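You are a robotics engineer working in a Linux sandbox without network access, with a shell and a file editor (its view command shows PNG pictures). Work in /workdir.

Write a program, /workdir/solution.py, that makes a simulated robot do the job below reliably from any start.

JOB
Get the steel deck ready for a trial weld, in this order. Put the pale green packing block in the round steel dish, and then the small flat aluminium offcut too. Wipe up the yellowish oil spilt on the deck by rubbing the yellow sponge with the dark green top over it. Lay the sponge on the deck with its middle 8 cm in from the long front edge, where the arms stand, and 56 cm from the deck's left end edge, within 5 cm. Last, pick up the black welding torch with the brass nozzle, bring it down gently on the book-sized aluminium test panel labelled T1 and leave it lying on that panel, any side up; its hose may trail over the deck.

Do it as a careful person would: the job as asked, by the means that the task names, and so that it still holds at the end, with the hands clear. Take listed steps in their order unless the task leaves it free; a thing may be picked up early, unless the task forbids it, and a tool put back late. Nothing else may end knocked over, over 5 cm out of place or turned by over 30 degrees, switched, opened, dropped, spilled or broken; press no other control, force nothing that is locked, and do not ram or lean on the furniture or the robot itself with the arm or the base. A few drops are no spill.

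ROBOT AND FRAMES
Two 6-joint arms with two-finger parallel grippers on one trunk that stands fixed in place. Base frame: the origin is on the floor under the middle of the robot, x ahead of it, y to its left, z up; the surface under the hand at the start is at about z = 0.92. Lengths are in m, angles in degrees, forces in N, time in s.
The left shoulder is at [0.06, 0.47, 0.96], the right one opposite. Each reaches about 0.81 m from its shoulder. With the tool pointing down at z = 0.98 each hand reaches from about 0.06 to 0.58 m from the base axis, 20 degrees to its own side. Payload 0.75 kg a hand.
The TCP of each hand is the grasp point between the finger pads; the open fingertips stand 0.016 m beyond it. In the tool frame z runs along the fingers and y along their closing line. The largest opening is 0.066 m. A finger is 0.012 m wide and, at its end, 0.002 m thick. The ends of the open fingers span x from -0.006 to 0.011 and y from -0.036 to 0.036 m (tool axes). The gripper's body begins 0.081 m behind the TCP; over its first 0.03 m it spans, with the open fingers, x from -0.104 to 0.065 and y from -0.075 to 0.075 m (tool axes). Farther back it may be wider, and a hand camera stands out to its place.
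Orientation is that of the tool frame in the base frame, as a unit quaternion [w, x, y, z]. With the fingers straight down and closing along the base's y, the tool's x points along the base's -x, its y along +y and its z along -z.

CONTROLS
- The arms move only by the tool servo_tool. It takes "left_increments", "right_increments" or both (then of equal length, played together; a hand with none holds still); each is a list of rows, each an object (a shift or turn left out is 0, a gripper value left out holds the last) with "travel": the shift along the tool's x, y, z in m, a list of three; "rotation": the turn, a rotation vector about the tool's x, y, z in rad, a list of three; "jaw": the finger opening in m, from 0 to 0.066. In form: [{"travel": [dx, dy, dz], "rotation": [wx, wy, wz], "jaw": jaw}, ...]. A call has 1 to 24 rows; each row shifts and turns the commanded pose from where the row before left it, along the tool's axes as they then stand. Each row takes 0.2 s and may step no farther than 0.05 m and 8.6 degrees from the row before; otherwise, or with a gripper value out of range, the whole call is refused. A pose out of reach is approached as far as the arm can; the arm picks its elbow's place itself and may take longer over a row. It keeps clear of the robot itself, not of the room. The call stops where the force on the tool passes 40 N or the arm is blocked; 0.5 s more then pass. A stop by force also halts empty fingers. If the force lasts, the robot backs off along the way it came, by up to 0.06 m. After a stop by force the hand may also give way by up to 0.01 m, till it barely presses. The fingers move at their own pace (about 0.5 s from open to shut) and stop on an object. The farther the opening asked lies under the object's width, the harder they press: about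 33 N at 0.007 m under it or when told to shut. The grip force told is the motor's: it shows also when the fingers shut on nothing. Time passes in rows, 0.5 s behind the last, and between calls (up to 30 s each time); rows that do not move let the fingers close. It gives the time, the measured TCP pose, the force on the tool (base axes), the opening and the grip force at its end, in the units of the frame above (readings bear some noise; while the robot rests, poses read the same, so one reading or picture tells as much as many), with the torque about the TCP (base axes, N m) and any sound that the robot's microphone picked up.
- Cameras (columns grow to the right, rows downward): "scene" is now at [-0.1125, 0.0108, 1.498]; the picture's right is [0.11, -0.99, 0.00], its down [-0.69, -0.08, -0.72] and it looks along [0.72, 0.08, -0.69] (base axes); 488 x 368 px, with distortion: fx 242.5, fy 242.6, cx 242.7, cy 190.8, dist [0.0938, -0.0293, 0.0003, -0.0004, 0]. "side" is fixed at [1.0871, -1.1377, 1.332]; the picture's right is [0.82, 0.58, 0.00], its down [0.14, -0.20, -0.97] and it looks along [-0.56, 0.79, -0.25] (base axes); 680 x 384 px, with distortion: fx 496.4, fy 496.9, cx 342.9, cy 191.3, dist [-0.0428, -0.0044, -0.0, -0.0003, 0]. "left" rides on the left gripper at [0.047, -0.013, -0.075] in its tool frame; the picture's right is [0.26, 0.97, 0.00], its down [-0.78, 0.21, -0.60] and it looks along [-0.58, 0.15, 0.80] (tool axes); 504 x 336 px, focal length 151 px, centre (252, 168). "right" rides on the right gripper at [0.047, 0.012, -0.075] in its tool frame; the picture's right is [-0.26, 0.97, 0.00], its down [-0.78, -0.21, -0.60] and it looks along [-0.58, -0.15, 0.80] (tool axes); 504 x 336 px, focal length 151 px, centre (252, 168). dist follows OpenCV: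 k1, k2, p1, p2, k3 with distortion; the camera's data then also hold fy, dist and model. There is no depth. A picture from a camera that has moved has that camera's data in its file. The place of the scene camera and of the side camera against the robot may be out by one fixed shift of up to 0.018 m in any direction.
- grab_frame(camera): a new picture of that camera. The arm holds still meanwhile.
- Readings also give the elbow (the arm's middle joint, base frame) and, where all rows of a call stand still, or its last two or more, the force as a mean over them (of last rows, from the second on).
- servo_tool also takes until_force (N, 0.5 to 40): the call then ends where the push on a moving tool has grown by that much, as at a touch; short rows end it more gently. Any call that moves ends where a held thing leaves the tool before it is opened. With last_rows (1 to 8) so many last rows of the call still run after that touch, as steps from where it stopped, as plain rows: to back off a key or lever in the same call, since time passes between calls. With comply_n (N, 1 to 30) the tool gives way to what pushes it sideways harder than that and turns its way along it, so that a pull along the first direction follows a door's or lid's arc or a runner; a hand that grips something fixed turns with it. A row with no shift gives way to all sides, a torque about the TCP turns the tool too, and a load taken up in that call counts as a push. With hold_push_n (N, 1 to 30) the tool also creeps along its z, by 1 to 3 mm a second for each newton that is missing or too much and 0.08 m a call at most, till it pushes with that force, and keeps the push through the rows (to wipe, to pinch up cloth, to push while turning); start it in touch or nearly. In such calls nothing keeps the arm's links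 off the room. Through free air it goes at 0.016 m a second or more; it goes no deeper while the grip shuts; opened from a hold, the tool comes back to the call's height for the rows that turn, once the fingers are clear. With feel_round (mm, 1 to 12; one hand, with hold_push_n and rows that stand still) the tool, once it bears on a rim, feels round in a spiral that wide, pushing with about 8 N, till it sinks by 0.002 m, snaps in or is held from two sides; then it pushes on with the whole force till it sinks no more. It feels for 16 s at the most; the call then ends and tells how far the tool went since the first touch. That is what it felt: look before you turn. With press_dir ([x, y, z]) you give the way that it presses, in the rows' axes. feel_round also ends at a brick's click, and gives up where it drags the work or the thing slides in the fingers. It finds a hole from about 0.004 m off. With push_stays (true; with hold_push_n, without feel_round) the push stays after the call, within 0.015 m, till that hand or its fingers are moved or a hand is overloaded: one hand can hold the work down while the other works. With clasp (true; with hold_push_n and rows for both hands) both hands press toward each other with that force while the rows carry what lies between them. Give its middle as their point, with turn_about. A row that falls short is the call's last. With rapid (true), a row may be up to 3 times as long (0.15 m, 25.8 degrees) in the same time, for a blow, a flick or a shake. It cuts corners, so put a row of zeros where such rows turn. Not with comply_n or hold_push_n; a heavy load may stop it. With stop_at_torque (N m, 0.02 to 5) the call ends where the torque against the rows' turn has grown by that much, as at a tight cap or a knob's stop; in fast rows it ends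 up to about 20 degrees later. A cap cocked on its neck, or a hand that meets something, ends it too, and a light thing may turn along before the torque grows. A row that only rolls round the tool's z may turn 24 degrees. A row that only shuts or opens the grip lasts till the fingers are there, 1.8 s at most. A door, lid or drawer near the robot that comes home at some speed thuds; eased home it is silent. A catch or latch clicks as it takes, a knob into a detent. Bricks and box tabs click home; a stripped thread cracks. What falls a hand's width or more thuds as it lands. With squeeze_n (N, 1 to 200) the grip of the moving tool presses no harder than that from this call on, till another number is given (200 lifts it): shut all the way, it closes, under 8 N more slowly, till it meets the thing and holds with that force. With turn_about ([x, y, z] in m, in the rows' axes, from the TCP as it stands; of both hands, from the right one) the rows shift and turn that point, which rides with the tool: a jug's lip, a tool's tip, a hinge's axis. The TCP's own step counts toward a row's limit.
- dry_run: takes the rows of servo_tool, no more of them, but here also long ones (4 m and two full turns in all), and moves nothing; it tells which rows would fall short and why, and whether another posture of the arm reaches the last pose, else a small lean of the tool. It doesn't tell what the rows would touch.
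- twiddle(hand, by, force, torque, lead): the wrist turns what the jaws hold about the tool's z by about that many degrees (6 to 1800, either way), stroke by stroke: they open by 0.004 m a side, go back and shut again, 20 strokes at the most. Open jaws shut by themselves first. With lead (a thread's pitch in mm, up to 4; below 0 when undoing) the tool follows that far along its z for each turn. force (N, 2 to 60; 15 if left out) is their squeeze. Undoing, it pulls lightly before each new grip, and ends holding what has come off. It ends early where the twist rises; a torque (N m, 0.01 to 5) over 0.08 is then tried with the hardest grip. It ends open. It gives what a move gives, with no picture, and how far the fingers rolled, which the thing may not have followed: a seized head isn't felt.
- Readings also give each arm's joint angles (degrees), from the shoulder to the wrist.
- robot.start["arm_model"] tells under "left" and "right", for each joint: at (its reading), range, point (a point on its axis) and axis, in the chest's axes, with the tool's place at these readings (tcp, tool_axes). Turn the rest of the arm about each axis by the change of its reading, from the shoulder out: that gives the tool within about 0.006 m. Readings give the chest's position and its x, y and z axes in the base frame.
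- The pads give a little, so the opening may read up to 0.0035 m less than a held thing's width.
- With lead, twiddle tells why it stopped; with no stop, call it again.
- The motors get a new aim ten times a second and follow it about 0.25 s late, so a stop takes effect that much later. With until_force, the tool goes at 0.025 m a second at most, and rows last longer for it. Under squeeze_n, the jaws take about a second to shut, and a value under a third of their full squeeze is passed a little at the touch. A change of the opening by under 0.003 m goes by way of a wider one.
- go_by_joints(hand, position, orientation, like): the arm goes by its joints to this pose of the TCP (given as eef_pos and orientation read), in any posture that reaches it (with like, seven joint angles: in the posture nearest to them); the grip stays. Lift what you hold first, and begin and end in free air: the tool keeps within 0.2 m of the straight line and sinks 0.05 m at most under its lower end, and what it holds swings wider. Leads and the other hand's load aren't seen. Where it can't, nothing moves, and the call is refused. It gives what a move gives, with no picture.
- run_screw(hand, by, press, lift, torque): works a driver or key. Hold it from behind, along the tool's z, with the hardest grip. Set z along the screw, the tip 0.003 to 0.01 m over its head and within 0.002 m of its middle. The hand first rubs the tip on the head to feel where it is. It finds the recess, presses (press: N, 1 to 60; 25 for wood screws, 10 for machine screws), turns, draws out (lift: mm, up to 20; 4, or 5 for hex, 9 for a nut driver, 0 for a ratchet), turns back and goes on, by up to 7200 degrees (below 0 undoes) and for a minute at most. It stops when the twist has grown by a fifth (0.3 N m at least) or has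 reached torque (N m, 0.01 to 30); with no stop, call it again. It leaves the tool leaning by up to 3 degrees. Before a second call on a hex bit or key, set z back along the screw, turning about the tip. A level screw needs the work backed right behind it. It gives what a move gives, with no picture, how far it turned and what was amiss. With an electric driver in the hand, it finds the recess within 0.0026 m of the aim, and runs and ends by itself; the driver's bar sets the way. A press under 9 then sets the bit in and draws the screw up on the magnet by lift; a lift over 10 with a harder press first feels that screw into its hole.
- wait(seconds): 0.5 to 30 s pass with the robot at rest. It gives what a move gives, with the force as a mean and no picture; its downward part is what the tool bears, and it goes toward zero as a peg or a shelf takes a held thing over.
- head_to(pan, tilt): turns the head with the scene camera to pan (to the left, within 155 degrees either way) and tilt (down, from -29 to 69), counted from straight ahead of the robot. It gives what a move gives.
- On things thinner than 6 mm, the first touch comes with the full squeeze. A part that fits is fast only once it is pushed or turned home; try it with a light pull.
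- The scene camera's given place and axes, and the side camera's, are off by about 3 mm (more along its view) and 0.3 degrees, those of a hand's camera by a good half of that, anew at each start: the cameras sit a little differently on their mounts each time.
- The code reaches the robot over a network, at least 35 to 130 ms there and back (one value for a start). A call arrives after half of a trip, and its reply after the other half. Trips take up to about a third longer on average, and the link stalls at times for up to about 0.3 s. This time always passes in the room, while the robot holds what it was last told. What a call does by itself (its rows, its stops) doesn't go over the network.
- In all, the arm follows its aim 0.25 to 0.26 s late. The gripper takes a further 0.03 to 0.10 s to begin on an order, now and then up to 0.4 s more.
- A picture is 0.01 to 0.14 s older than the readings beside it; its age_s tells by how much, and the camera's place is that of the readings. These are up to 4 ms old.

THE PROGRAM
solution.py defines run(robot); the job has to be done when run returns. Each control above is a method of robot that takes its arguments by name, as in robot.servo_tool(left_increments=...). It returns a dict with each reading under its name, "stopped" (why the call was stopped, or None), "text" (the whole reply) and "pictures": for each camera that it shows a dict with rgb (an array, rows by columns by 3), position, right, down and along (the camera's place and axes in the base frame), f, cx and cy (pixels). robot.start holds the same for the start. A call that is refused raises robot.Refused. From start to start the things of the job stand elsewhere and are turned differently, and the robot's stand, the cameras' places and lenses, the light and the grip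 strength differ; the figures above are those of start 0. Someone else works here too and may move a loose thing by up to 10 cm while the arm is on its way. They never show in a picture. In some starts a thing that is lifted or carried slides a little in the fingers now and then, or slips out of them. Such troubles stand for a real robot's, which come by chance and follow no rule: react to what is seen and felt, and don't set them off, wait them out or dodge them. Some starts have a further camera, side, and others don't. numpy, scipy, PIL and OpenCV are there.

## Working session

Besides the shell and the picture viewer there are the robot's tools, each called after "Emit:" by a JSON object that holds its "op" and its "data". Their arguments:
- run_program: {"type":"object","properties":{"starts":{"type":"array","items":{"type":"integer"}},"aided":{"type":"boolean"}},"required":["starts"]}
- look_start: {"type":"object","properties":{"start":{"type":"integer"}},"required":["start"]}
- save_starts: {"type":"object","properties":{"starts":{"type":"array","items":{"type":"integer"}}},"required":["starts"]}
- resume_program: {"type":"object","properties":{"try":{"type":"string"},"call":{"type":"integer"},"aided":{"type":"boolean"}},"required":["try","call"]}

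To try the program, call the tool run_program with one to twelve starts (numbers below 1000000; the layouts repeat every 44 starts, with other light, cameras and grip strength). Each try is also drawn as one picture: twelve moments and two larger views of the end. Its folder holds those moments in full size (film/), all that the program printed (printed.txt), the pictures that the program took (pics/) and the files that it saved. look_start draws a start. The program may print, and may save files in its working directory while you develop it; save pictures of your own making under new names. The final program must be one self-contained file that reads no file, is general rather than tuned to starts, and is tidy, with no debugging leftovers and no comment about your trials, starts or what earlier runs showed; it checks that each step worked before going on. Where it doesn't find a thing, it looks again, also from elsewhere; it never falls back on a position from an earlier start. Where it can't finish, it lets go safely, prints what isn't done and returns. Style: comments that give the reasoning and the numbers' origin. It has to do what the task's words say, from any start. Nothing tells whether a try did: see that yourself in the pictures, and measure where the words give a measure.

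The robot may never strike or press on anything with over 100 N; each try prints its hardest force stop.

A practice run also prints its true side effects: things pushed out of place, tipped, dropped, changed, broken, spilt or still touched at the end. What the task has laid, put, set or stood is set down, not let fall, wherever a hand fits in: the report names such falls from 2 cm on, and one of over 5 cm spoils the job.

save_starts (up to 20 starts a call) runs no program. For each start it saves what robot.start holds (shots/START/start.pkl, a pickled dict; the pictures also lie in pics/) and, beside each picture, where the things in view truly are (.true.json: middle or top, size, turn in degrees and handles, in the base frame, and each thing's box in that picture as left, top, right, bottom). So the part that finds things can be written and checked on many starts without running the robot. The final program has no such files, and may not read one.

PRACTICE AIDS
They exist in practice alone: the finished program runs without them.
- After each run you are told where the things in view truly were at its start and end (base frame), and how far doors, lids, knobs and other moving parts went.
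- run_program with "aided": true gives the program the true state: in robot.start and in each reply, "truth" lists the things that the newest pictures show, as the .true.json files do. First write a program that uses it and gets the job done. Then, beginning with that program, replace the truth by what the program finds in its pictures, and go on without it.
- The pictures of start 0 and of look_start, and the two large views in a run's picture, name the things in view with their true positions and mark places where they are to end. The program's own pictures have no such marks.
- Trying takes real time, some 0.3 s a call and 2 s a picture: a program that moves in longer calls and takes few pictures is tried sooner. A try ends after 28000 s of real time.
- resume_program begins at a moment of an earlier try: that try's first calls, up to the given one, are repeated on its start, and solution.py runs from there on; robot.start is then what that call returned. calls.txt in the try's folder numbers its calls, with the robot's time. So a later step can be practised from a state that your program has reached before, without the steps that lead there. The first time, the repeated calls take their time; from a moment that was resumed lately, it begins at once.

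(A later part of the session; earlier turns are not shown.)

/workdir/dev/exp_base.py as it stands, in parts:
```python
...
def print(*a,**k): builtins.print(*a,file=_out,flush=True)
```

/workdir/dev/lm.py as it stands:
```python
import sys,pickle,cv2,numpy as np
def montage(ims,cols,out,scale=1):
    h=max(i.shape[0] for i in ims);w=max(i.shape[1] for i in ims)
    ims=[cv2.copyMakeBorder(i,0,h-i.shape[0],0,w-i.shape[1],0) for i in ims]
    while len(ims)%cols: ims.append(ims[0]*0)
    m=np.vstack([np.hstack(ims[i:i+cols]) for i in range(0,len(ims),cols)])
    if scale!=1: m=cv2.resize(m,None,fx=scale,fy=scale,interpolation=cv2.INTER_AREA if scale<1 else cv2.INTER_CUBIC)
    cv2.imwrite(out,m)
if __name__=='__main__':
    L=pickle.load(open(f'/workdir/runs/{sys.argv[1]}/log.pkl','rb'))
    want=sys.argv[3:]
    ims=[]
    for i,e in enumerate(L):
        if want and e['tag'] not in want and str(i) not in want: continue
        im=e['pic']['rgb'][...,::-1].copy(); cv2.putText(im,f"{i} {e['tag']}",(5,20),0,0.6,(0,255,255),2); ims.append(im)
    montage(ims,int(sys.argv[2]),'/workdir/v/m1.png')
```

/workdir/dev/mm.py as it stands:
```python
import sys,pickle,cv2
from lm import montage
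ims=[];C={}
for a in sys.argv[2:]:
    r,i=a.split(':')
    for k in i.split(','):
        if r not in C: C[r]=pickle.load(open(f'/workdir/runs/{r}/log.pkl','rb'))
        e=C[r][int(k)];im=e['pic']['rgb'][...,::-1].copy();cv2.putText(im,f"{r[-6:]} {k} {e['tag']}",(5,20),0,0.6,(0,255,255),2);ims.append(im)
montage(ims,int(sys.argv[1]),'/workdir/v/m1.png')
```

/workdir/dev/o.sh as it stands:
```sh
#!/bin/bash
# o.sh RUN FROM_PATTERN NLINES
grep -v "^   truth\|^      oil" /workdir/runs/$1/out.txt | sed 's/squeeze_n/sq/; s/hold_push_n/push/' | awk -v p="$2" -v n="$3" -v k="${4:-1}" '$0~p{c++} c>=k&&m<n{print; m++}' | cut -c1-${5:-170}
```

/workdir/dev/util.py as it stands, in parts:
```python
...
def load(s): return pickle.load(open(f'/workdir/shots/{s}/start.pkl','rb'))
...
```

View /workdir/runs/014_start60/film.png

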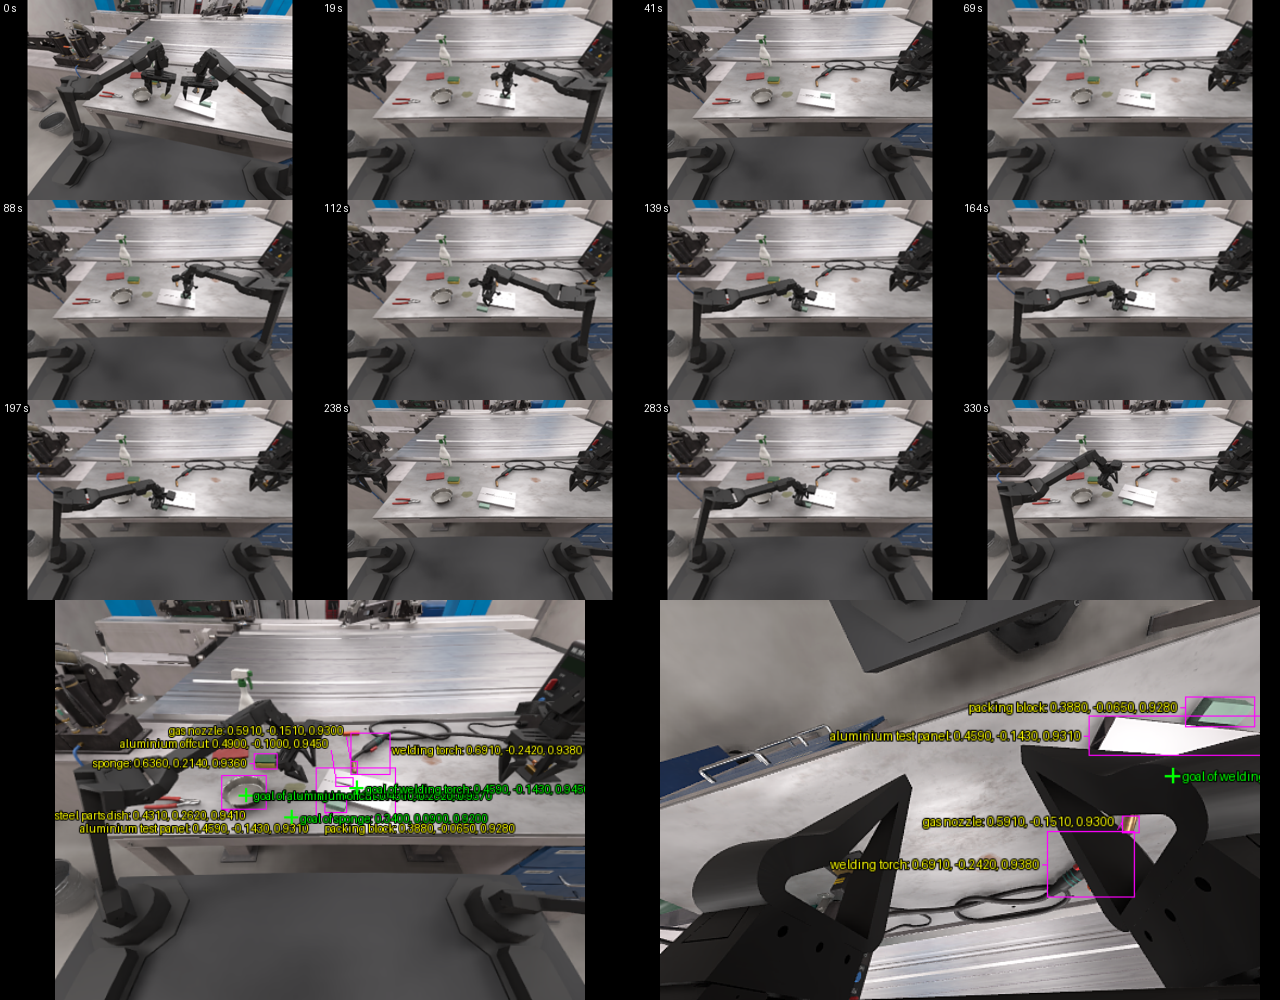

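```bash
cd /workdir && dev/o.sh 014_start60 "^> put_in_dish" 110 4 150 | sed 's/dishP.*blockP/blockP/' | grep -v "> sight\|find_.* 0.9..,\|PIC.*scene\|{'position\|> survey" | awk '/> take/{f=1} f' | head -64; echo; for r in runs/014_*; do grep -B5 "^<! carry.*lost" $r/out.txt | grep "g=\|carry G" | awk -v r=$r '{print substr(r,15), substr($0,1,125)}' | grep -v "r1 \[\|l1 \[" ; done
```

```text
> take block .
  #101 123.4 l14  [0.3243, 0.0094, 1.0423] d[1, 3, -8] t[0.9, 0.4] F[-11, 17, -8] e62 w=0.0659 g=0.0 
  #102 124.4 l2  [0.3275, 0.0029, 1.0124] d[2, 1, -3] t[0.5, 0.2] F[2, -2, 6] e66 w=0.0659 g=0.0 
  #103 PIC 10 left sight:block
      find_block 0.97 P(0.330,-0.019,0.920,75 w40) [ 0.9 -0.6] 1.2
      find_block 0.70 P(0.332,-0.021,0.942,75 w40) [-1.3 -1.6] 20.6
< sight P(0.330,-0.019,0.920,75 w40)
> close_in left G(block left p15 r10 o0) -1.836
  #104 125.5 l2  [0.3275, -0.0016, 0.989] d[2, 2, -2] t[0.5, 0.3] F[2, -2, 6] e69 w=0.0659 g=0.0 
  #105 126.3 l1  [0.3256, -0.0026, 0.9855] d[1, 3, -6] t[0.7, 0.4] F[-4, 10, 2] e69 w=0.0659 g=0.0 
  #106 PIC 11 left sight:block
      find_block 0.98 P(0.330,-0.020,0.920,75 w40) [ 0.2 -0.2] 0.1
      find_block 0.68 P(0.329,-0.020,0.942,75 w40) [-0.3  0.8] 21.3
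< sight P(0.330,-0.020,0.920,75 w40)
  #107 127.6 l3  [0.3309, -0.0148, 0.9636] d[1, 5, -8] t[1.2, 0.7] F[-10, 18, -2] e67 w=0.0659 g=0.0 
  #108 128.4 l1  [0.3305, -0.0199, 0.9659] d[1, 4, -8] t[0.7, 0.6] F[-10, 19, -5] e65 w=0.0659 g=0.1 
  #109 129.2 l1  [0.3313, -0.0219, 0.9593] d[2, 2, -3] t[0.4, 0.4] F[3, -2, 6] e66 w=0.0659 g=0.0 
  #110 130.0 l1  [0.3315, -0.0221, 0.9548] d[2, 1, -2] t[0.3, 0.3] F[1, -1, 7] e67 w=0.0659 g=0.1 
  #111 130.7 l1  [0.3319, -0.0226, 0.9542] d[2, 1, 2] t[-0.1, -0.0] F[5, -10, 17] e67 w=0.0655 g=0.0 
  #112 131.5 l1  [0.3316, -0.0224, 0.9543] d[2, 1, -3] t[-0.1, 0.0] F[-6, 10, 4] e67 w=0.0659 g=0.0 
  #113 134.7 l1 {'sq': 8} [0.3301, -0.0215, 0.9501] d[1, 2, -7] t[0.8, 0.6] F[0, -1, 5] e67 w=0.0313 g=7.3 
  #114 135.5 l1  [0.3302, -0.0215, 0.95] d[1, 2, -7] t[0.7, 0.5] F[0, -1, 6] e67 w=0.0313 g=7.4 
< take G(block left p15 r10 o0)
> carry G(block left p15 r0 o0) P(0.418,0.289,0.934,-20 w40)
  #115 136.9 l6  [0.3285, -0.0185, 0.9605] d[3, -2, -56] t[2.1, 1.2] F[6, -10, 5] e65 w=0.0195 g=0.1 stopped in row 5 (left hand): the held thing left
<! carry the left hand lost its grip
<! put_in_dish the left hand lost its grip
> let_go
  #116 138.5 l1 {'sq': 200} [0.3281, -0.018, 0.959] d[0, 1, -2] t[0.1, 0.1] F[1, -1, 1] e65 w=0.0655 g=0.0 
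  #117 139.9 l4  [0.3228, -0.0029, 0.9972] d[-1, 0, -21] t[1.6, 1.0] F[0, -2, -8] e62 w=0.0655 g=0.1 
> put_in_dish block
  #118 140.9 l2  [0.3164, 0.0085, 1.0351] d[0, -1, -20] t[1.4, 1.0] F[0, -2, -8] e60 w=0.0655 g=0.1 
  #119 144.3 l14  [0.27, 0.4709, 1.1417] d[0, 1, -8] t[-1.1, 1.1] F[0, 0, -7] e99 w=0.0655 g=0.1 
   known panelP(0.423,-0.126,0.920,78 w150) dishP(0.430,0.268,0.920,0) spongeP(0.644,0.225,0.920,88 w60) torchP(0.761,-0.263,0.920,-48 w36) nozzleP(0.
> take block .
  #123 152.3 l14  [0.3258, 0.0107, 1.0431] d[0, 2, -7] t[1.0, 0.5] F[-11, 18, -8] e62 w=0.0655 g=0.1 
  #124 153.3 l2  [0.3296, 0.0045, 1.0142] d[1, 1, -1] t[0.5, 0.2] F[1, -2, 7] e66 w=0.0655 g=0.0 
  #125 PIC 13 left sight:block
      find_block 0.97 P(0.335,-0.019,0.920,74 w40) [ 0.2 -1.4] 0.8
      find_block 0.69 P(0.336,-0.021,0.942,74 w40) [-1.6 -1.9] 20.4
< sight P(0.335,-0.019,0.920,74 w40)
> close_in left G(block left p15 r10 o0) -1.88
  #126 154.4 l2  [0.3312, -0.003, 0.99] d[1, 1, -1] t[0.3, 0.4] F[2, -1, 7] e67 w=0.0655 g=0.1 
  #127 PIC 14 left sight:block
      find_block 0.97 P(0.334,-0.019,0.920,74 w40) [-0.1 -1.2] -0.1
      find_block 0.70 P(0.332,-0.020,0.942,75 w40) [-0.7  0.2] 20.8
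< sight P(0.334,-0.019,0.920,74 w40)
  #128 155.7 l3  [0.3331, -0.0152, 0.9644] d[-1, 4, -7] t[1.1, 0.9] F[-10, 17, -2] e66 w=0.0655 g=0.1 
  #129 156.5 l1  [0.3347, -0.0201, 0.9659] d[0, 3, -8] t[0.7, 0.7] F[-10, 20, -4] e64 w=0.0655 g=0.1 
  #130 157.3 l1  [0.3356, -0.0215, 0.9591] d[1, 1, -2] t[0.5, 0.4] F[3, -3, 6] e65 w=0.0655 g=0.0 
  #131 158.1 l1  [0.3359, -0.0222, 0.9551] d[1, 1, -1] t[0.4, 0.3] F[3, -4, 10] e66 w=0.0655 g=0.1 
  #132 158.8 l1  [0.3367, -0.0234, 0.9545] d[2, 0, 3] t[-0.0, 0.1] F[7, -10, 14] e66 w=0.0653 g=0.1 
  #133 159.6 l1  [0.3368, -0.0235, 0.9541] d[2, -1, 6] t[-0.5, -0.2] F[6, -11, 17] e67 w=0.0653 g=0.0 
  #134 160.4 l1  [0.3365, -0.0233, 0.9541] d[2, 0, 1] t[-0.5, -0.2] F[-2, 6, 6] e67 w=0.0657 g=0.5 
  #135 164.0 l1 {'sq': 8} [0.3344, -0.0226, 0.9495] d[0, 0, -3] t[0.4, 0.2] F[0, 0, 7] e67 w=0.0319 g=6.0 
  #136 164.7 l1  [0.3344, -0.0226, 0.9495] d[0, 0, -3] t[0.5, 0.2] F[0, -1, 6] e67 w=0.0319 g=7.1 
< take G(block left p15 r10 o0)
> carry G(block left p15 r0 o0) P(0.418,0.289,0.934,-20 w40)
  #137 166.5 l7  [0.3309, -0.0162, 0.9594] d[1, -2, -53] t[2.6, 1.6] F[7, -10, 4] e64 w=0.0187 g=0.0 stopped in row 6 (left hand): the held thing left
<! carry the left hand lost its grip
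<! put_in_dish the left hand lost its grip
> let_go
  #138 168.3 l1 {'sq': 200} [0.3307, -0.0158, 0.9581] d[0, 0, -1] t[0.2, -0.0] F[2, -4, 2] e64 w=0.0655 g=0.1 
  #139 169.9 l5  [0.3264, -0.0016, 0.9965] d[-1, 0, -21] t[1.5, 0.9] F[0, -1, -9] e61 w=0.0655 g=0.2 

46 > carry G(block right p35 r0 o0) P(0.352,0.039,0.934,60 w40)
46   #27 30.8 r6  [0.4627, -0.4841, 0.9935] d[-1, 1, -19] t[-0.7, 1.6] F[0, 0, -9] e90 w=0.0389 g=6.6 
46   #28 31.9 r2  [0.4626, -0.4842, 1.0083] d[-1, 1, -20] t[-0.6, 1.8] F[0, -1, -9] e88 w=0.0389 g=7.0 
46   #29 37.3 r24  [0.3881, -0.1397, 1.0124] d[36, -179, -5] t[-20.1, -12.7] F[-8, -11, -3] e98 w=0.0389 g=6.6 
46   #30 40.5 r12  [0.3539, 0.0316, 0.999] d[2, -8, -18] t[-2.2, -0.0] F[10, 18, 3] e75 w=0.0278 g=0.0 stopped in row 12 (right 
47 > carry G(block right p0 r0 o0) P(0.330,-0.035,0.920,90 w40)
47   #21 24.5 r3  [0.3254, -0.3884, 0.9737] d[-4, 0, -15] t[-0.8, 2.0] F[1, 0, -11] e119 w=0.0389 g=8.1 
47   #22 25.5 r2  [0.3263, -0.3876, 0.9887] d[-3, 1, -13] t[-0.8, 2.0] F[2, -1, -12] e117 w=0.0389 g=8.0 
47   #23 30.3 r23  [0.3241, -0.1093, 0.9816] d[2, -62, -13] t[-1.9, 1.4] F[12, 17, 4] e78 w=0.0283 g=0.1 stopped in row 21 (righ
47 > carry G(block right p0 r0 o0) P(0.315,-0.005,0.920,90 w40)
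47   #44 59.8 r8  [0.3301, -0.117, 0.9871] d[0, 0, -23] t[-2.4, 1.8] F[0, 0, -10] e77 w=0.0392 g=8.7 
47   #45 60.8 r2  [0.3295, -0.1171, 1.0071] d[0, 0, -23] t[-2.4, 1.8] F[0, -1, -10] e74 w=0.0392 g=7.9 
47   #46 62.3 r6  [0.314, -0.0814, 1.0071] d[20, -39, -8] t[-1.8, 1.1] F[14, 21, 5] e68 w=0.0283 g=0.1 stopped in row 5 (right h
47   #114 148.7 l1  [0.33, -0.0384, 0.9421] d[0, 1, -6] t[0.6, 0.1] F[-5, 8, 3] e66 w=0.0386 g=4.9 
47 > carry G(block left p20 r0 o0) P(0.377,0.140,0.934,-40 w40)
47   #115 150.7 l7  [0.3236, -0.0243, 0.9819] d[1, 2, -34] t[3.1, 1.3] F[0, -1, -9] e62 w=0.0386 g=4.4 
47   #116 152.2 l3  [0.3203, -0.0194, 1.0123] d[2, -1, -30] t[2.7, 1.4] F[2, -5, 4] e59 w=0.0269 g=0.1 stopped in row 3 (left ha
60   #26 30.1 r1  [0.4346, -0.1858, 0.9578] d[-1, 0, -7] t[-0.5, 0.5] F[-3, -3, 0] e76 w=0.0384 g=6.6 
60 > carry G(block right p0 r0 o0) P(0.330,-0.035,0.920,90 w40)
60   #27 33.8 r3  [0.4326, -0.1865, 0.9777] d[-3, -1, -16] t[-1.2, 1.7] F[0, 1, 1] e72 w=0.0208 g=0.0 stopped in row 3 (right ha
60   #52 61.3 r1  [0.4329, -0.1887, 0.9582] d[0, 0, -10] t[-0.7, 0.9] F[1, -1, -1] e76 w=0.0382 g=7.1 
60 > carry G(block right p0 r0 o0) P(0.315,-0.035,0.920,90 w40)
60   #53 64.2 r3  [0.4319, -0.1893, 0.9787] d[-1, -1, -18] t[-1.4, 1.7] F[-7, -6, -8] e72 w=0.0357 g=0.1 
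60   #113 134.7 l1 {'squeeze_n': 8} [0.3301, -0.0215, 0.9501] d[1, 2, -7] t[0.8, 0.6] F[0, -1, 5] e67 w=0.0313 g=7.3 
60   #114 135.5 l1  [0.3302, -0.0215, 0.95] d[1, 2, -7] t[0.7, 0.5] F[0, -1, 6] e67 w=0.0313 g=7.4 
60 > carry G(block left p15 r0 o0) P(0.418,0.289,0.934,-20 w40)
60   #115 136.9 l6  [0.3285, -0.0185, 0.9605] d[3, -2, -56] t[2.1, 1.2] F[6, -10, 5] e65 w=0.0195 g=0.1 stopped in row 5 (left h
60   #135 164.0 l1 {'squeeze_n': 8} [0.3344, -0.0226, 0.9495] d[0, 0, -3] t[0.4, 0.2] F[0, 0, 7] e67 w=0.0319 g=6.0 
60   #136 164.7 l1  [0.3344, -0.0226, 0.9495] d[0, 0, -3] t[0.5, 0.2] F[0, -1, 6] e67 w=0.0319 g=7.1 
60 > carry G(block left p15 r0 o0) P(0.418,0.289,0.934,-20 w40)
60   #137 166.5 l7  [0.3309, -0.0162, 0.9594] d[1, -2, -53] t[2.6, 1.6] F[7, -10, 4] e64 w=0.0187 g=0.0 stopped in row 6 (left h
```

```bash
cd /workdir/dev && cat > /tmp/c.py <<'EOF'
import pickle,cv2,numpy as np,sys
sys.path.insert(0,'/workdir/dev')
from lm import montage
ims=[]
for r,i in(('014_start60',2),('014_start60',11),('014_start46',2),('014_start47',2)):
    L=pickle.load(open(f'/workdir/runs/{r}/log.pkl','rb'));im=L[i]['pic']['rgb'][...,::-1]
    ims.append(cv2.resize(im[0:170,150:360],None,fx=3,fy=3,interpolation=cv2.INTER_CUBIC))
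montage(ims,2,'/workdir/v/m1.png')
EOF
python3 /tmp/c.py; cd ..; python3 - <<'EOF'
import re,glob
for f in sorted(glob.glob('runs/01[1-4]*/out.txt')):
    L=open(f).read().split('\n')
    for i,l in enumerate(L):
        if l.startswith('< take G(block'):
            g=L[i-1];t0=float(g.split()[1]);ws=[];end='ok'
            for m in L[i+1:]:
                if m.startswith('<! carry') or m.startswith('<! set_down'): end='LOST';break
                x=re.search(r'#\d+ ([\d.]+) [lr]\d.* w=([\d.]+) g=([\d.]+)',m)
                if x:
                    if "'squeeze_n': 200" in m: break
                    ws.append((float(x[1])-t0,float(x[2])*1000))
            print(f[5:16],l[14:],re.search(r'd\[.*?\]',g)[0],re.search(r'w=.*',g)[0],end,'t%.0f'%ws[-1][0],'w',[round(w,1) for t,w in ws[-3:]])
EOF
```

```text
011_start19  right p0 r0 o0) d[1, 0, 0] w=0.0393 g=7.9  ok t17 w [39.1, 39.1, 39.1]
011_start19  left p10 r0 o0) d[-6, -1, -3] w=0.0391 g=7.9  ok t13 w [39.0, 38.9, 38.9]
011_start4/  right p30 r0 o0) d[-3, 2, -1] w=0.0385 g=6.8  ok t16 w [38.5, 38.5, 38.5]
011_start42  right p0 r0 o0) d[-2, 0, 1] w=0.0388 g=8.6  ok t12 w [38.6, 38.6, 38.6]
011_start42  left p10 r0 o0) d[3, 2, -2] w=0.0391 g=7.9  ok t17 w [39.0, 39.0, 39.0]
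013_start19  right p0 r0 o0) d[1, 1, 4] w=0.0394 g=7.6  ok t16 w [39.3, 39.3, 39.3]
013_start19  left p10 r0 o0) d[-5, -1, 1] w=0.0391 g=8.4  ok t15 w [38.9, 38.9, 38.9]
013_start4/  right p30 r0 o0) d[-2, 1, 0] w=0.0385 g=6.5  ok t18 w [38.5, 38.5, 38.5]
014_start44  right p0 r0 o0) d[0, -1, -4] w=0.0385 g=6.6  ok t13 w [38.5, 38.5, 38.5]
014_start44  left p15 r0 o0) d[-1, 1, -6] w=0.0389 g=6.2  ok t14 w [38.9, 38.9, 38.9]
014_start46  right p35 r0 o0) d[-2, 1, -3] w=0.0389 g=7.1  LOST t12 w [38.9, 38.9, 27.8]
014_start46  left p5 r0 o0) d[0, 1, -5] w=0.0393 g=7.3  ok t11 w [39.3, 39.3, 39.3]
014_start47  right p0 r0 o0) d[-2, 1, -1] w=0.0392 g=8.1  LOST t8 w [38.9, 38.9, 28.3]
014_start47  right p0 r0 o0) d[-2, 1, -3] w=0.0392 g=8.9  LOST t6 w [39.2, 39.2, 28.3]
014_start47  right p0 r0 o0) d[-2, 0, -2] w=0.0392 g=8.0  ok t11 w [39.2, 39.2, 39.2]
014_start47  left p20 r0 o0) d[0, 1, -6] w=0.0386 g=4.9  LOST t4 w [38.6, 26.9]
014_start47  left p15 r0 o0) d[-2, 1, -6] w=0.0384 g=7.5  ok t13 w [38.4, 38.4, 38.4]
014_start48  right p30 r0 o0) d[-1, 0, -2] w=0.0386 g=5.7  ok t17 w [38.6, 38.6, 38.6]
014_start52  right p0 r0 o0) d[0, 0, 0] w=0.0394 g=7.0  ok t16 w [39.4, 39.4, 39.4]
014_start52  left p0 r0 o0) d[0, 1, -4] w=0.0387 g=7.4  ok t14 w [38.7, 38.4, 38.4]
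014_start54  right p0 r0 o0) d[0, -1, -2] w=0.0392 g=6.5  ok t15 w [39.2, 39.2, 39.2]
014_start54  left p10 r0 o0) d[2, 1, -4] w=0.0385 g=5.5  ok t14 w [38.5, 38.5, 38.5]
014_start60  right p0 r0 o0) d[-1, 0, -7] w=0.0384 g=6.6  LOST t4 w [20.8]
014_start60  right p0 r0 o0) d[0, 0, -10] w=0.0382 g=7.1  LOST t3 w [35.7]
014_start60  right p0 r0 o0) d[1, -2, -2] w=0.0386 g=6.6  ok t15 w [38.4, 38.4, 38.4]
014_start60  left p15 r10 o0) d[1, 2, -7] w=0.0313 g=7.4  LOST t1 w [19.5]
014_start60  left p15 r10 o0) d[0, 0, -3] w=0.0319 g=7.1  LOST t2 w [18.7]
014_start61  right p30 r0 o0) d[1, -1, 0] w=0.0389 g=7.5  ok t18 w [38.9, 38.9, 38.9]
014_start67  right p0 r0 o0) d[-2, 0, 0] w=0.0389 g=6.2  ok t15 w [38.9, 39.3, 38.9]
014_start67  left p10 r0 o0) d[0, 1, -5] w=0.0383 g=6.8  ok t11 w [37.3, 37.0, 37.0]
014_start71  right p25 r0 o0) d[0, -2, -3] w=0.0392 g=4.9  ok t16 w [39.2, 39.2, 38.9]
014_start74  right p25 r0 o0) d[0, 0, -2] w=0.0389 g=6.2  ok t19 w [38.8, 38.9, 38.9]
014_start87  right p0 r0 o0) d[0, -1, -3] w=0.0392 g=7.1  ok t13 w [39.2, 39.2, 39.2]
014_start87  left p15 r0 o0) d[0, 2, -7] w=0.0385 g=7.7  ok t11 w [38.1, 38.5, 38.5]
```

View /workdir/v/m1.png

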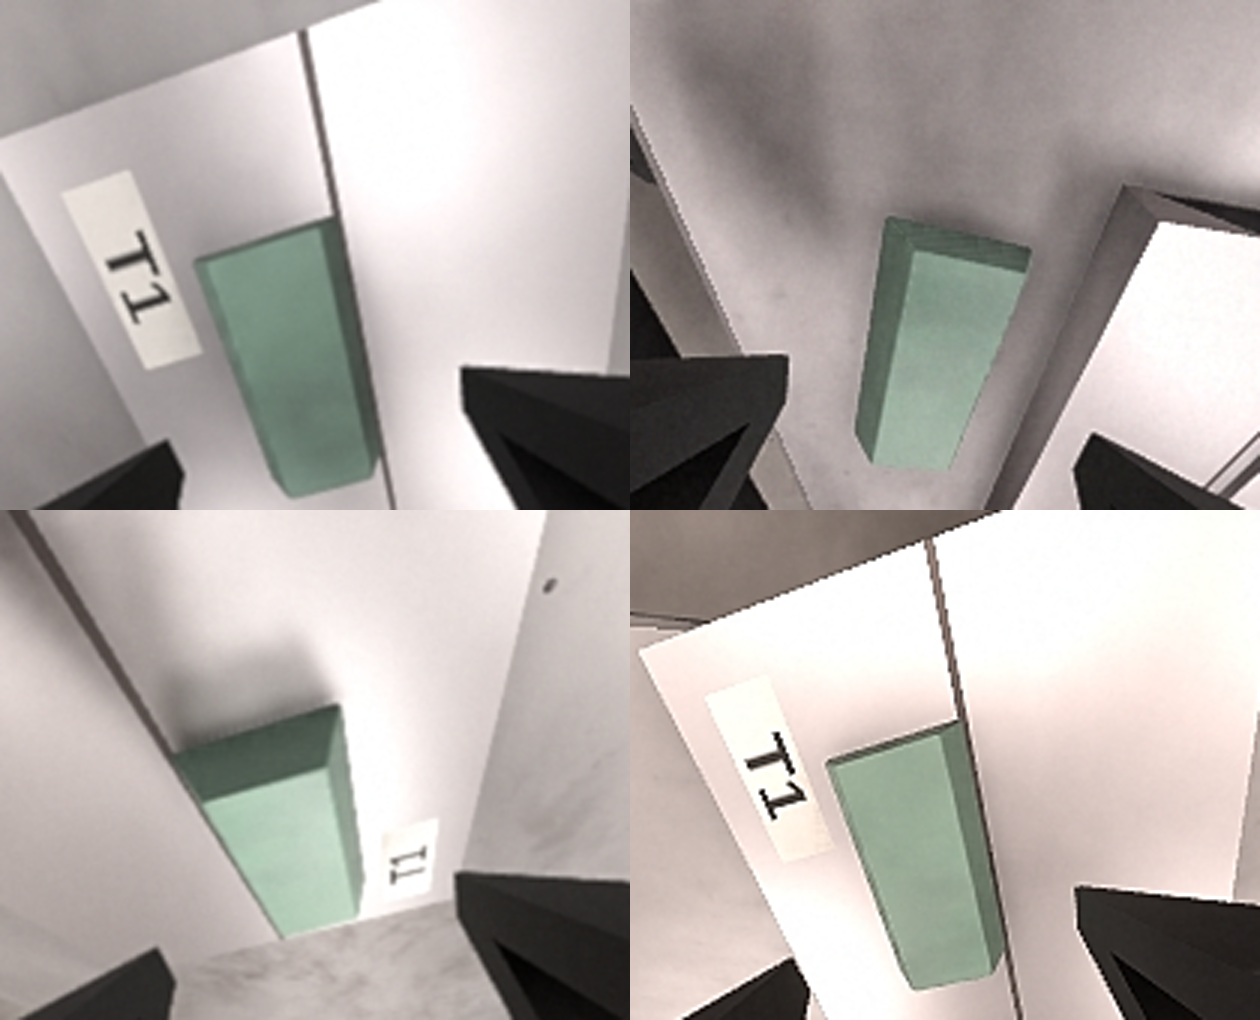

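```bash
cd /workdir && for r in 71 48 67; do echo == $r; grep -v "^   truth\|^      oil\|find_.* 0.9..,\|0.942,.*\]\|> sight\|known" runs/014_start$r/out.txt | awk '/^< take G.sponge/{print p; print; next} /^> set_down G.sponge/{n=34} n>0{print; n--; if(/^> survey/)n=0} {p=$0}' | sed 's/squeeze_n/sq/' | cut -c1-135 | tail -36; done
```

```text
== 71
  #130 161.9 l1  [0.5411, -0.0244, 0.9559] d[-1, -1, -6] t[-0.1, 0.3] F[0, 0, -2] e53 w=0.034 g=8.2 
< take G(sponge left p50 r0 o0)
> set_down G(sponge left p50 r0 o0) P(0.300,-0.102,0.920,-20 w60)
  #166 212.2 l2  [0.3001, -0.1031, 0.9572] d[0, -1, -10] t[0.6, 0.6] F[1, -6, 8] e62 w=0.0359 g=7.5 
  #167 213.0 l1  [0.2998, -0.1034, 0.9556] d[0, -1, -7] t[0.5, 0.4] F[2, -6, 8] e62 w=0.0359 g=8.1 
  #168 213.8 l1  [0.2997, -0.1037, 0.9541] d[0, -2, -5] t[0.4, 0.2] F[0, -6, 9] e62 w=0.0362 g=8.5 
  #169 214.6 l1  [0.3, -0.1043, 0.9527] d[0, -2, -2] t[0.3, 0.1] F[1, -5, 9] e62 w=0.0362 g=8.9 
  #170 215.3 l1  [0.3002, -0.1044, 0.9507] d[0, -2, 0] t[0.1, -0.1] F[1, -6, 12] e63 w=0.0365 g=9.2 
  #171 216.1 l1  [0.3003, -0.105, 0.9494] d[0, -3, 2] t[-0.1, -0.3] F[1, -6, 13] e63 w=0.0365 g=9.7 
  #172 216.8 l1  [0.3003, -0.1053, 0.9479] d[0, -3, 5] t[-0.3, -0.6] F[0, -7, 14] e64 w=0.0367 g=9.6 
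  #173 217.6 l1  [0.3003, -0.1059, 0.9472] d[0, -4, 8] t[-0.4, -0.7] F[1, -7, 16] e64 w=0.0367 g=11.2 
  #174 218.8 l1  [0.3006, -0.1062, 0.9463] d[1, -4, 11] t[-0.6, -1.0] F[-2, 1, 16] e64 w=0.0362 g=11.1 
  #175 219.6 l1  [0.3004, -0.1062, 0.9462] d[0, -4, 6] t[-0.6, -0.9] F[0, -1, 14] e64 w=0.0362 g=11.1 
  #176 221.5 l1 {'sq': 200} [0.3003, -0.107, 0.9484] d[0, -5, 8] t[-0.8, -1.2] F[1, -4, 0] e64 w=0.0656 g=0.0 
  #177 223.1 l5  [0.2545, -0.0873, 0.943] d[-2, -2, -34] t[-0.5, -1.3] F[3, -22, -3] e73 w=0.0656 g=0.1 
  #178 PIC 21 left sight:sponge
      find_sponge 0.00 None
      find_sponge 0.00 None
  #179 224.9 l6  [0.2951, -0.0997, 0.9434] d[-5, 2, -16] t[-0.9, -1.5] F[-4, 22, 0] e68 w=0.0656 g=0.1 
  #180 225.7 l1  [0.2955, -0.1015, 0.9422] d[-5, 0, -13] t[-1.1, -1.6] F[-2, 5, 4] e68 w=0.0656 g=0.1 
  #181 226.4 l1  [0.2956, -0.1023, 0.9417] d[-4, 0, -9] t[-1.4, -1.8] F[-1, -6, 7] e68 w=0.0656 g=0.0 
  #182 227.2 l1  [0.2957, -0.1028, 0.9416] d[-4, -1, -5] t[-1.6, -2.1] F[-2, -5, 9] e68 w=0.0656 g=0.0 
  #183 227.9 l1  [0.2959, -0.1034, 0.9414] d[-4, -1, -2] t[-1.7, -2.3] F[-4, 3, 10] e68 w=0.0656 g=0.1 
  #184 228.7 l1  [0.2956, -0.1042, 0.9414] d[-4, -2, 2] t[-1.9, -2.6] F[-6, 13, 13] e68 w=0.0656 g=0.3 
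  #185 229.4 l1  [0.2959, -0.1051, 0.9416] d[-4, -3, 7] t[-2.0, -2.7] F[-6, 3, 15] e68 w=0.0659 g=1.5 
  #186 230.2 l1  [0.2962, -0.1061, 0.9413] d[-4, -4, 10] t[-2.3, -3.0] F[-6, 2, 18] e68 w=0.0659 g=2.1 
  #187 231.0 l1  [0.2962, -0.1062, 0.9413] d[-4, -4, 5] t[-2.3, -3.1] F[-4, -5, 16] e68 w=0.0659 g=1.5 
  #188 232.7 l1  [0.2949, -0.1072, 0.9414] d[-5, -5, 5] t[-2.5, -3.2] F[1, 0, 0] e68 w=0.0556 g=3.6 stopped in row 1 (left hand): the h
  #189 233.5 l1  [0.2974, -0.1022, 0.9421] d[-3, 0, 6] t[-0.6, -0.2] F[-5, 22, 0] e66 w=0.0556 g=3.7 
  #190 234.3 l1 {'sq': 200} [0.2995, -0.1012, 0.942] d[-1, 1, 6] t[-0.4, -0.1] F[-4, 16, 0] e66 w=0.0656 g=0.1 
  #191 235.8 l5  [0.2614, -0.0855, 0.9605] d[5, 0, -14] t[0.7, 0.3] F[4, -24, -3] e70 w=0.0656 g=0.6 
  #192 PIC 22 left sight:sponge
      find_sponge 0.93 P(0.272,-0.080,0.920,65 w60) [-3.3 -3.3] 3.0
< sight P(0.272,-0.080,0.920,65 w60)
< wipe_and_lay False
> wipe_and_lay
== 48
  #171 232.9 l1 {'sq': 200} [0.2863, -0.0825, 0.9438] d[4, 1, 6] t[-0.3, -0.7] F[-3, 8, 2] e58 w=0.0661 g=0.1 
  #172 234.3 l4  [0.2832, -0.0625, 0.9733] d[1, 1, -21] t[1.9, 0.5] F[0, -1, -8] e58 w=0.0661 g=0.0 
  #173 PIC 25 left sight:sponge
      find_sponge 0.95 P(0.283,-0.081,0.920,94 w60) [-3.9 -0.1] -2.6
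< sight P(0.283,-0.081,0.920,94 w60)
< wipe_and_lay False
> wipe_and_lay
> survey corner oil sponge
  #231 300.4 r1  [0.2821, -0.0954, 0.9462] d[0, -1, -2] t[-0.4, 0.4] F[2, 2, 6] e94 w=0.0199 g=10.0 
< take G(sponge right p10 r0 o0)
> set_down G(sponge right p10 r0 o0) P(0.306,-0.111,0.920,60 w32)
  #263 348.1 r2  [0.3125, -0.1148, 0.9536] d[6, -4, -12] t[-1.4, 0.6] F[8, 9, 2] e93 w=0.0199 g=10.1 
  #264 348.9 r1  [0.3073, -0.1118, 0.9535] d[7, -4, -15] t[-1.4, 0.9] F[3, 3, -3] e93 w=0.0199 g=9.9 
  #265 349.6 r1  [0.3054, -0.1126, 0.9535] d[6, -6, -19] t[-1.7, 1.1] F[1, -1, -7] e93 w=0.0199 g=9.9 
  #266 350.4 r1  [0.305, -0.111, 0.957] d[5, -5, -19] t[-1.7, 1.1] F[0, -4, -7] e92 w=0.0199 g=10.1 
  #267 351.2 r1  [0.3058, -0.1096, 0.9577] d[6, -4, -14] t[-1.4, 0.9] F[4, 6, 1] e92 w=0.0199 g=10.1 
  #268 351.9 r1  [0.3065, -0.1086, 0.957] d[7, -3, -11] t[-1.2, 0.7] F[6, 9, 3] e92 w=0.0199 g=10.0 
  #269 352.7 r1  [0.3063, -0.1088, 0.9545] d[6, -3, -9] t[-1.0, 0.5] F[6, 7, 4] e93 w=0.0199 g=10.1 
  #270 353.4 r1  [0.3062, -0.109, 0.9516] d[6, -3, -8] t[-0.8, 0.3] F[4, 6, 4] e93 w=0.0199 g=9.9 
  #271 354.2 r1  [0.3058, -0.1093, 0.949] d[6, -4, -7] t[-0.7, 0.4] F[3, 4, 5] e94 w=0.0199 g=10.0 
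  #272 355.0 r1  [0.3065, -0.109, 0.9472] d[7, -3, -4] t[-0.6, 0.1] F[2, 4, 6] e94 w=0.0199 g=10.2 
  #273 355.7 r1  [0.3065, -0.1087, 0.9456] d[7, -3, -2] t[-0.3, -0.1] F[2, 2, 6] e94 w=0.0199 g=10.3 
  #274 356.5 r1  [0.3068, -0.1085, 0.9435] d[7, -3, 0] t[0.0, -0.2] F[2, 3, 11] e95 w=0.0202 g=10.1 
  #275 357.2 r1  [0.3073, -0.1081, 0.9422] d[7, -2, 3] t[0.1, -0.4] F[1, 2, 12] e95 w=0.0202 g=10.3 
  #276 358.0 r1  [0.3076, -0.1074, 0.9404] d[8, -2, 5] t[0.5, -0.6] F[2, 2, 14] e96 w=0.0202 g=10.7 
  #277 358.8 r1  [0.3078, -0.1067, 0.9391] d[8, -1, 8] t[0.9, -0.8] F[1, 2, 20] e96 w=0.0202 g=11.3 
  #278 359.5 r1  [0.3076, -0.1076, 0.9386] d[8, -2, 2] t[0.6, -0.7] F[-4, -6, 11] e96 w=0.0202 g=11.5 
  #279 360.5 r1 {'sq': 200} [0.3072, -0.1078, 0.9357] d[7, -2, -1] t[0.3, -0.5] F[1, 1, 8] e96 w=0.0353 g=0.4 
  #280 361.5 r1 {'sq': 200} [0.3054, -0.1066, 0.936] d[6, -1, -1] t[0.2, -0.0] F[-6, -4, 4] e96 w=0.04 g=0.2 
  #281 362.9 r4  [0.2994, -0.1187, 0.9727] d[5, -4, -23] t[-2.4, 1.7] F[1, 1, -8] e92 w=0.0403 g=0.0 
  #282 PIC 37 right sight:sponge
      find_sponge 0.97 P(0.308,-0.110,0.920,59 w32) [-0.4 -0.7] 0.5
< sight P(0.308,-0.110,0.920,59 w32)
< wipe_and_lay False
> wipe_and_lay
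> survey corner oil sponge
== 67
  #178 238.7 l1  [0.3179, 0.0083, 0.963] d[4, -2, 20] t[-1.6, -1.1] F[5, -3, 14] e83 w=0.0347 g=1.0 
<! set_down the left hand lost its grip
<! stage the left hand lost its grip
<! wipe_and_lay the left hand lost its grip
> let_go
  #179 239.6 l1 {'sq': 200} [0.3133, 0.007, 0.9601] d[-1, -3, 17] t[-1.8, -0.5] F[-2, 2, 9] e84 w=0.066 g=0.9 
  #180 240.9 l4  [0.312, 0.0304, 0.984] d[-2, -2, -15] t[1.3, 1.0] F[-1, 1, -10] e82 w=0.0657 g=0.1 
> wipe_and_lay
> survey corner oil sponge
  #216 278.4 r1  [0.295, 0.0112, 0.9476] d[0, -1, -6] t[-0.8, 0.2] F[-1, -4, 4] e72 w=0.0211 g=9.0 
< take G(sponge right p15 r0 o0)
> set_down G(sponge right p15 r0 o0) P(0.291,-0.054,0.920,60 w32)
  #246 323.5 r2  [0.298, -0.0565, 0.951] d[7, -3, -16] t[-1.4, 0.6] F[7, 13, 4] e89 w=0.0211 g=8.8 
  #247 324.3 r1  [0.2915, -0.0556, 0.9499] d[6, -4, -25] t[-1.9, 0.9] F[1, 1, -6] e90 w=0.0211 g=9.3 
  #248 325.0 r1  [0.291, -0.0552, 0.9551] d[6, -5, -27] t[-2.3, 1.2] F[0, -3, -9] e88 w=0.0211 g=9.0 
  #249 325.8 r1  [0.2909, -0.0541, 0.9589] d[6, -5, -27] t[-2.3, 1.2] F[-1, -4, -9] e88 w=0.0211 g=9.1 
  #250 326.5 r1  [0.2911, -0.0536, 0.9594] d[6, -4, -23] t[-2.2, 1.1] F[4, 5, -1] e88 w=0.0211 g=9.0 
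  #251 327.2 r1  [0.2917, -0.0518, 0.9593] d[7, -2, -19] t[-1.7, 0.8] F[9, 14, 4] e88 w=0.0211 g=8.8 
  #252 328.0 r1  [0.2913, -0.0521, 0.9566] d[7, -3, -18] t[-1.5, 0.7] F[8, 13, 3] e88 w=0.0211 g=9.4 
  #253 328.8 r1  [0.2911, -0.0523, 0.9541] d[6, -3, -16] t[-1.3, 0.6] F[7, 12, 4] e89 w=0.0211 g=9.0 
  #254 329.5 r1  [0.2914, -0.0516, 0.9532] d[7, -2, -13] t[-1.1, 0.5] F[7, 10, 5] e89 w=0.0211 g=9.1 
  #255 330.3 r1  [0.2909, -0.052, 0.95] d[6, -3, -12] t[-1.0, 0.4] F[7, 8, 4] e90 w=0.0211 g=9.0 
  #256 331.0 r1  [0.2907, -0.0523, 0.9473] d[6, -3, -11] t[-0.8, 0.3] F[4, 8, 6] e90 w=0.0211 g=9.2 
  #257 331.8 r1  [0.2909, -0.0518, 0.9456] d[6, -2, -9] t[-0.5, 0.2] F[5, 8, 8] e91 w=0.0211 g=9.1 
  #258 332.5 r1  [0.2911, -0.0514, 0.944] d[6, -2, -6] t[-0.3, -0.0] F[4, 7, 10] e91 w=0.0211 g=9.4 
  #259 333.2 r1  [0.2914, -0.0511, 0.9427] d[7, -2, -4] t[-0.0, -0.2] F[4, 7, 11] e91 w=0.0211 g=9.1 
  #260 334.0 r1  [0.2909, -0.0516, 0.9426] d[6, -2, -9] t[-0.1, -0.1] F[-1, -3, 2] e91 w=0.0211 g=8.9 
  #261 334.9 r1 {'sq': 200} [0.2898, -0.0536, 0.9417] d[5, -4, -10] t[-0.8, 0.3] F[-6, -11, -2] e91 w=0.035 g=0.0 
  #262 335.7 r1 {'sq': 200} [0.2899, -0.0533, 0.9417] d[5, -4, -10] t[-0.8, 0.3] F[1, 2, 4] e91 w=0.0403 g=0.1 
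  #263 337.0 r4  [0.2829, -0.0658, 0.9824] d[6, -4, -27] t[-2.5, 1.2] F[0, -2, -10] e88 w=0.0403 g=0.1 
  #264 PIC 29 right sight:sponge
      find_sponge 0.95 P(0.292,-0.052,0.920,60 w32) [1.  1.2] 1.4
< sight P(0.292,-0.052,0.920,60 w32)
< wipe_and_lay False
> wipe_and_lay
> survey corner oil sponge
```

```bash
cd /workdir && for r in 48 67; do echo == $r; grep -v "^   truth\|^      oil\|find_.* 0.9..,\|0.942,.*\]\|> sight\|known" runs/014_start$r/out.txt | awk '/^< take G.sponge/{c++; if(c==1){print pp; print p; n=26}} n>0{print; n--} {pp=p;p=$0}' | sed 's/squeeze_n/sq/' | cut -c1-125; done; grep "^   known" runs/014_start48/out.txt | grep -o "spongeP([^)]*)" | tr '\n' ' '; grep "^> close_in.*sponge\|^< sight.*w32\|^<!" runs/014_start48/out.txt; cd dev; python3 mm.py 3 014_start71:20,21,22 014_start48:25,26,27
```

```text
== 48
  #155 211.4 l1 {'sq': 200} [0.4733, 0.1118, 0.9461] d[-1, 0, -3] t[0.2, 0.1] F[11, -12, 4] e68 w=0.0358 g=8.6 
  #156 212.2 l1  [0.4733, 0.1119, 0.9461] d[-1, 0, -3] t[0.2, 0.1] F[7, -8, 3] e68 w=0.0358 g=8.4 
< take G(sponge left p20 r-5 o0)
> stage G(sponge left p20 r0 o0) (0.09,0.06,0.032) . .
> carry G(sponge left p20 r0 o0) P(0.285,-0.080,0.920,-90 w60)
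  #157 216.1 l8  [0.4674, 0.118, 1.0047] d[0, 0, -16] t[1.1, 1.2] F[0, -1, -8] e60 w=0.0358 g=7.6 
  #158 217.1 l2  [0.4638, 0.1219, 1.0176] d[0, -1, -16] t[1.1, 1.1] F[1, -1, -9] e60 w=0.0356 g=7.2 
  #159 220.7 l18  [0.3148, 0.0015, 1.0275] d[48, 42, 2] t[1.0, -7.8] F[6, -11, 5] e71 w=0.0375 g=10.7 stopped in row 16 (left
  #160 221.6 l5  [0.3148, 0.0007, 1.0284] d[48, 41, 3] t[0.7, -8.0] F[4, -9, 5] e71 w=0.0344 g=8.7 stopped in row 2 (left han
  #161 223.7 l5  [0.2688, -0.0374, 1.0279] d[2, 3, 2] t[-0.2, -0.5] F[-7, 16, -1] e63 w=0.0358 g=7.8 
> set_down G(sponge left p20 r0 o0) P(0.285,-0.080,0.920,-90 w60)
  #162 225.8 l8  [0.2877, -0.0755, 0.9674] d[3, 4, 3] t[0.2, -0.5] F[-9, 18, 0] e56 w=0.0358 g=7.8 
  #163 226.6 l1  [0.2863, -0.0808, 0.9674] d[4, 3, 3] t[-0.2, -0.6] F[-10, 22, 0] e55 w=0.0358 g=8.3 
  #164 227.4 l1  [0.2869, -0.0822, 0.9613] d[4, 2, 8] t[-0.4, -0.8] F[2, -4, 7] e56 w=0.0358 g=8.1 
  #165 228.1 l1  [0.2861, -0.0824, 0.9558] d[3, 1, 7] t[-0.2, -0.6] F[2, -4, 6] e56 w=0.0358 g=8.0 
  #166 228.9 l1  [0.2861, -0.0827, 0.9525] d[3, 1, 8] t[-0.2, -0.6] F[2, -5, 7] e57 w=0.0358 g=7.8 
  #167 229.7 l1  [0.2864, -0.0837, 0.9512] d[4, 0, 10] t[-0.5, -0.6] F[3, -3, 8] e57 w=0.0358 g=7.8 
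  #168 230.4 l1  [0.2861, -0.0841, 0.9479] d[3, 0, 11] t[-0.8, -0.7] F[2, -5, 9] e58 w=0.0361 g=8.7 
  #169 231.2 l1  [0.2861, -0.0845, 0.9457] d[3, -1, 13] t[-0.9, -0.6] F[4, -7, 11] e58 w=0.0361 g=8.7 
  #170 232.0 l1  [0.2857, -0.0841, 0.9454] d[3, 0, 8] t[-0.8, -0.4] F[-2, 4, 4] e58 w=0.0361 g=9.0 
  #171 232.9 l1 {'sq': 200} [0.2863, -0.0825, 0.9438] d[4, 1, 6] t[-0.3, -0.7] F[-3, 8, 2] e58 w=0.0661 g=0.1 
  #172 234.3 l4  [0.2832, -0.0625, 0.9733] d[1, 1, -21] t[1.9, 0.5] F[0, -1, -8] e58 w=0.0661 g=0.0 
  #173 PIC 25 left sight:sponge
      find_sponge 0.95 P(0.283,-0.081,0.920,94 w60) [-3.9 -0.1] -2.6
< sight P(0.283,-0.081,0.920,94 w60)
< wipe_and_lay False
> wipe_and_lay
> survey corner oil sponge
== 67
  #169 223.1 l1 {'sq': 200} [0.5091, 0.1142, 0.949] d[-1, -2, -2] t[-0.1, -0.1] F[4, -6, 1] e64 w=0.037 g=6.2 
  #170 223.8 l1  [0.5091, 0.1143, 0.9492] d[-1, -2, -2] t[-0.1, -0.1] F[4, -5, 1] e64 w=0.037 g=7.0 
< take G(sponge left p20 r-15 o0)
> stage G(sponge left p20 r0 o0) (0.09,0.06,0.032) . .
> carry G(sponge left p20 r0 o0) P(0.315,0.010,0.920,-90 w60)
  #171 228.2 l8  [0.4923, 0.1321, 1.0053] d[-1, -1, -18] t[1.2, 1.4] F[-2, 0, -9] e62 w=0.0356 g=3.1 
  #172 229.2 l2  [0.4885, 0.1361, 1.021] d[0, -2, -18] t[1.3, 1.4] F[-2, 0, -10] e61 w=0.035 g=2.1 
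  #173 233.1 l17  [0.3158, 0.014, 1.0337] d[1, 4, 5] t[-0.0, -0.7] F[-11, 16, -8] e72 w=0.035 g=2.4 
> set_down G(sponge left p20 r0 o0) P(0.315,0.010,0.920,-90 w60)
  #174 235.1 l7  [0.3158, 0.0102, 0.9799] d[1, 0, 12] t[-0.7, -0.8] F[2, -4, 8] e81 w=0.035 g=1.9 
  #175 236.2 l1  [0.3161, 0.0099, 0.9775] d[2, 0, 13] t[-0.7, -0.9] F[2, -1, 2] e81 w=0.035 g=2.2 stopped in row 1 (left hand
  #176 237.2 l1  [0.316, 0.0096, 0.9775] d[2, 0, 13] t[-0.9, -1.0] F[1, 0, 8] e81 w=0.035 g=1.9 
  #177 237.9 l1  [0.3161, 0.0088, 0.9701] d[2, -1, 17] t[-1.4, -1.0] F[1, -2, 9] e82 w=0.0347 g=1.7 
  #178 238.7 l1  [0.3179, 0.0083, 0.963] d[4, -2, 20] t[-1.6, -1.1] F[5, -3, 14] e83 w=0.0347 g=1.0 
<! set_down the left hand lost its grip
<! stage the left hand lost its grip
<! wipe_and_lay the left hand lost its grip
> let_go
  #179 239.6 l1 {'sq': 200} [0.3133, 0.007, 0.9601] d[-1, -3, 17] t[-1.8, -0.5] F[-2, 2, 9] e84 w=0.066 g=0.9 
  #180 240.9 l4  [0.312, 0.0304, 0.984] d[-2, -2, -15] t[1.3, 1.0] F[-1, 1, -10] e82 w=0.0657 g=0.1 
> wipe_and_lay
> survey corner oil sponge
  #181 242.1 l3  [0.3131, 0.0302, 1.0375] d[-1, -2, -14] t[1.2, 1.0] F[0, -1, -9] e74 w=0.0657 g=0.0 
  #182 245.1 l12  [0.2708, 0.4713, 1.1445] d[1, 1, -5] t[-1.3, 0.8] F[-1, -1, -9] e98 w=0.0657 g=0.0 
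  #183 245.8 l0 {'position': [0.27, 0.47, 1.15]} [0.2704, 0.4702, 1.1452] d[0, 0, -5] t[-0.3, 0.8] F[-4, 1, -7] e98 w=0.0657 
  #185 PIC 22 scene survey:corner
> take sponge .
  #186 256.4 r12  [0.2858, -0.0156, 1.0414] d[1, -5, -9] t[-1.3, 0.4] F[-10, -19, -11] e64 w=0.0657 g=0.1 
spongeP(0.484,0.110,0.920,15 w60) spongeP(0.485,0.111,0.920,15 w60) spongeP(0.485,0.111,0.920,15 w60) spongeP(0.489,0.100,0.920,15 w60) spongeP(0.490,0.101,0.920,14 w60) spongeP(0.289,-0.102,0.920,89 w60) spongeP(0.289,-0.100,0.920,80 w32) spongeP(0.313,-0.114,0.920,59 w32) spongeP(0.313,-0.113,0.920,60 w32) spongeP(0.310,-0.111,0.920,60 w32) spongeP(0.310,-0.111,0.920,60 w32) <! close_in the offcut has moved
<! take the offcut has moved
<! put_in_dish the offcut has moved
<! take the sponge isn't where it was
<! wipe_and_lay the sponge isn't where it was
> close_in left G(sponge left p20 r-5 o0) 0.335
> close_in right G(sponge right p10 r0 o0) 1.548
<! close_in the right hand lost its grip
<! take the right hand lost its grip
<! wipe_and_lay the right hand lost its grip
< sight P(0.284,-0.096,0.920,82 w32)
> close_in right G(sponge right p10 r0 o0) 1.399
< sight P(0.284,-0.094,0.920,82 w32)
< sight P(0.283,-0.097,0.920,82 w32)
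< sight P(0.283,-0.096,0.920,82 w32)
< sight P(0.308,-0.110,0.920,59 w32)
```

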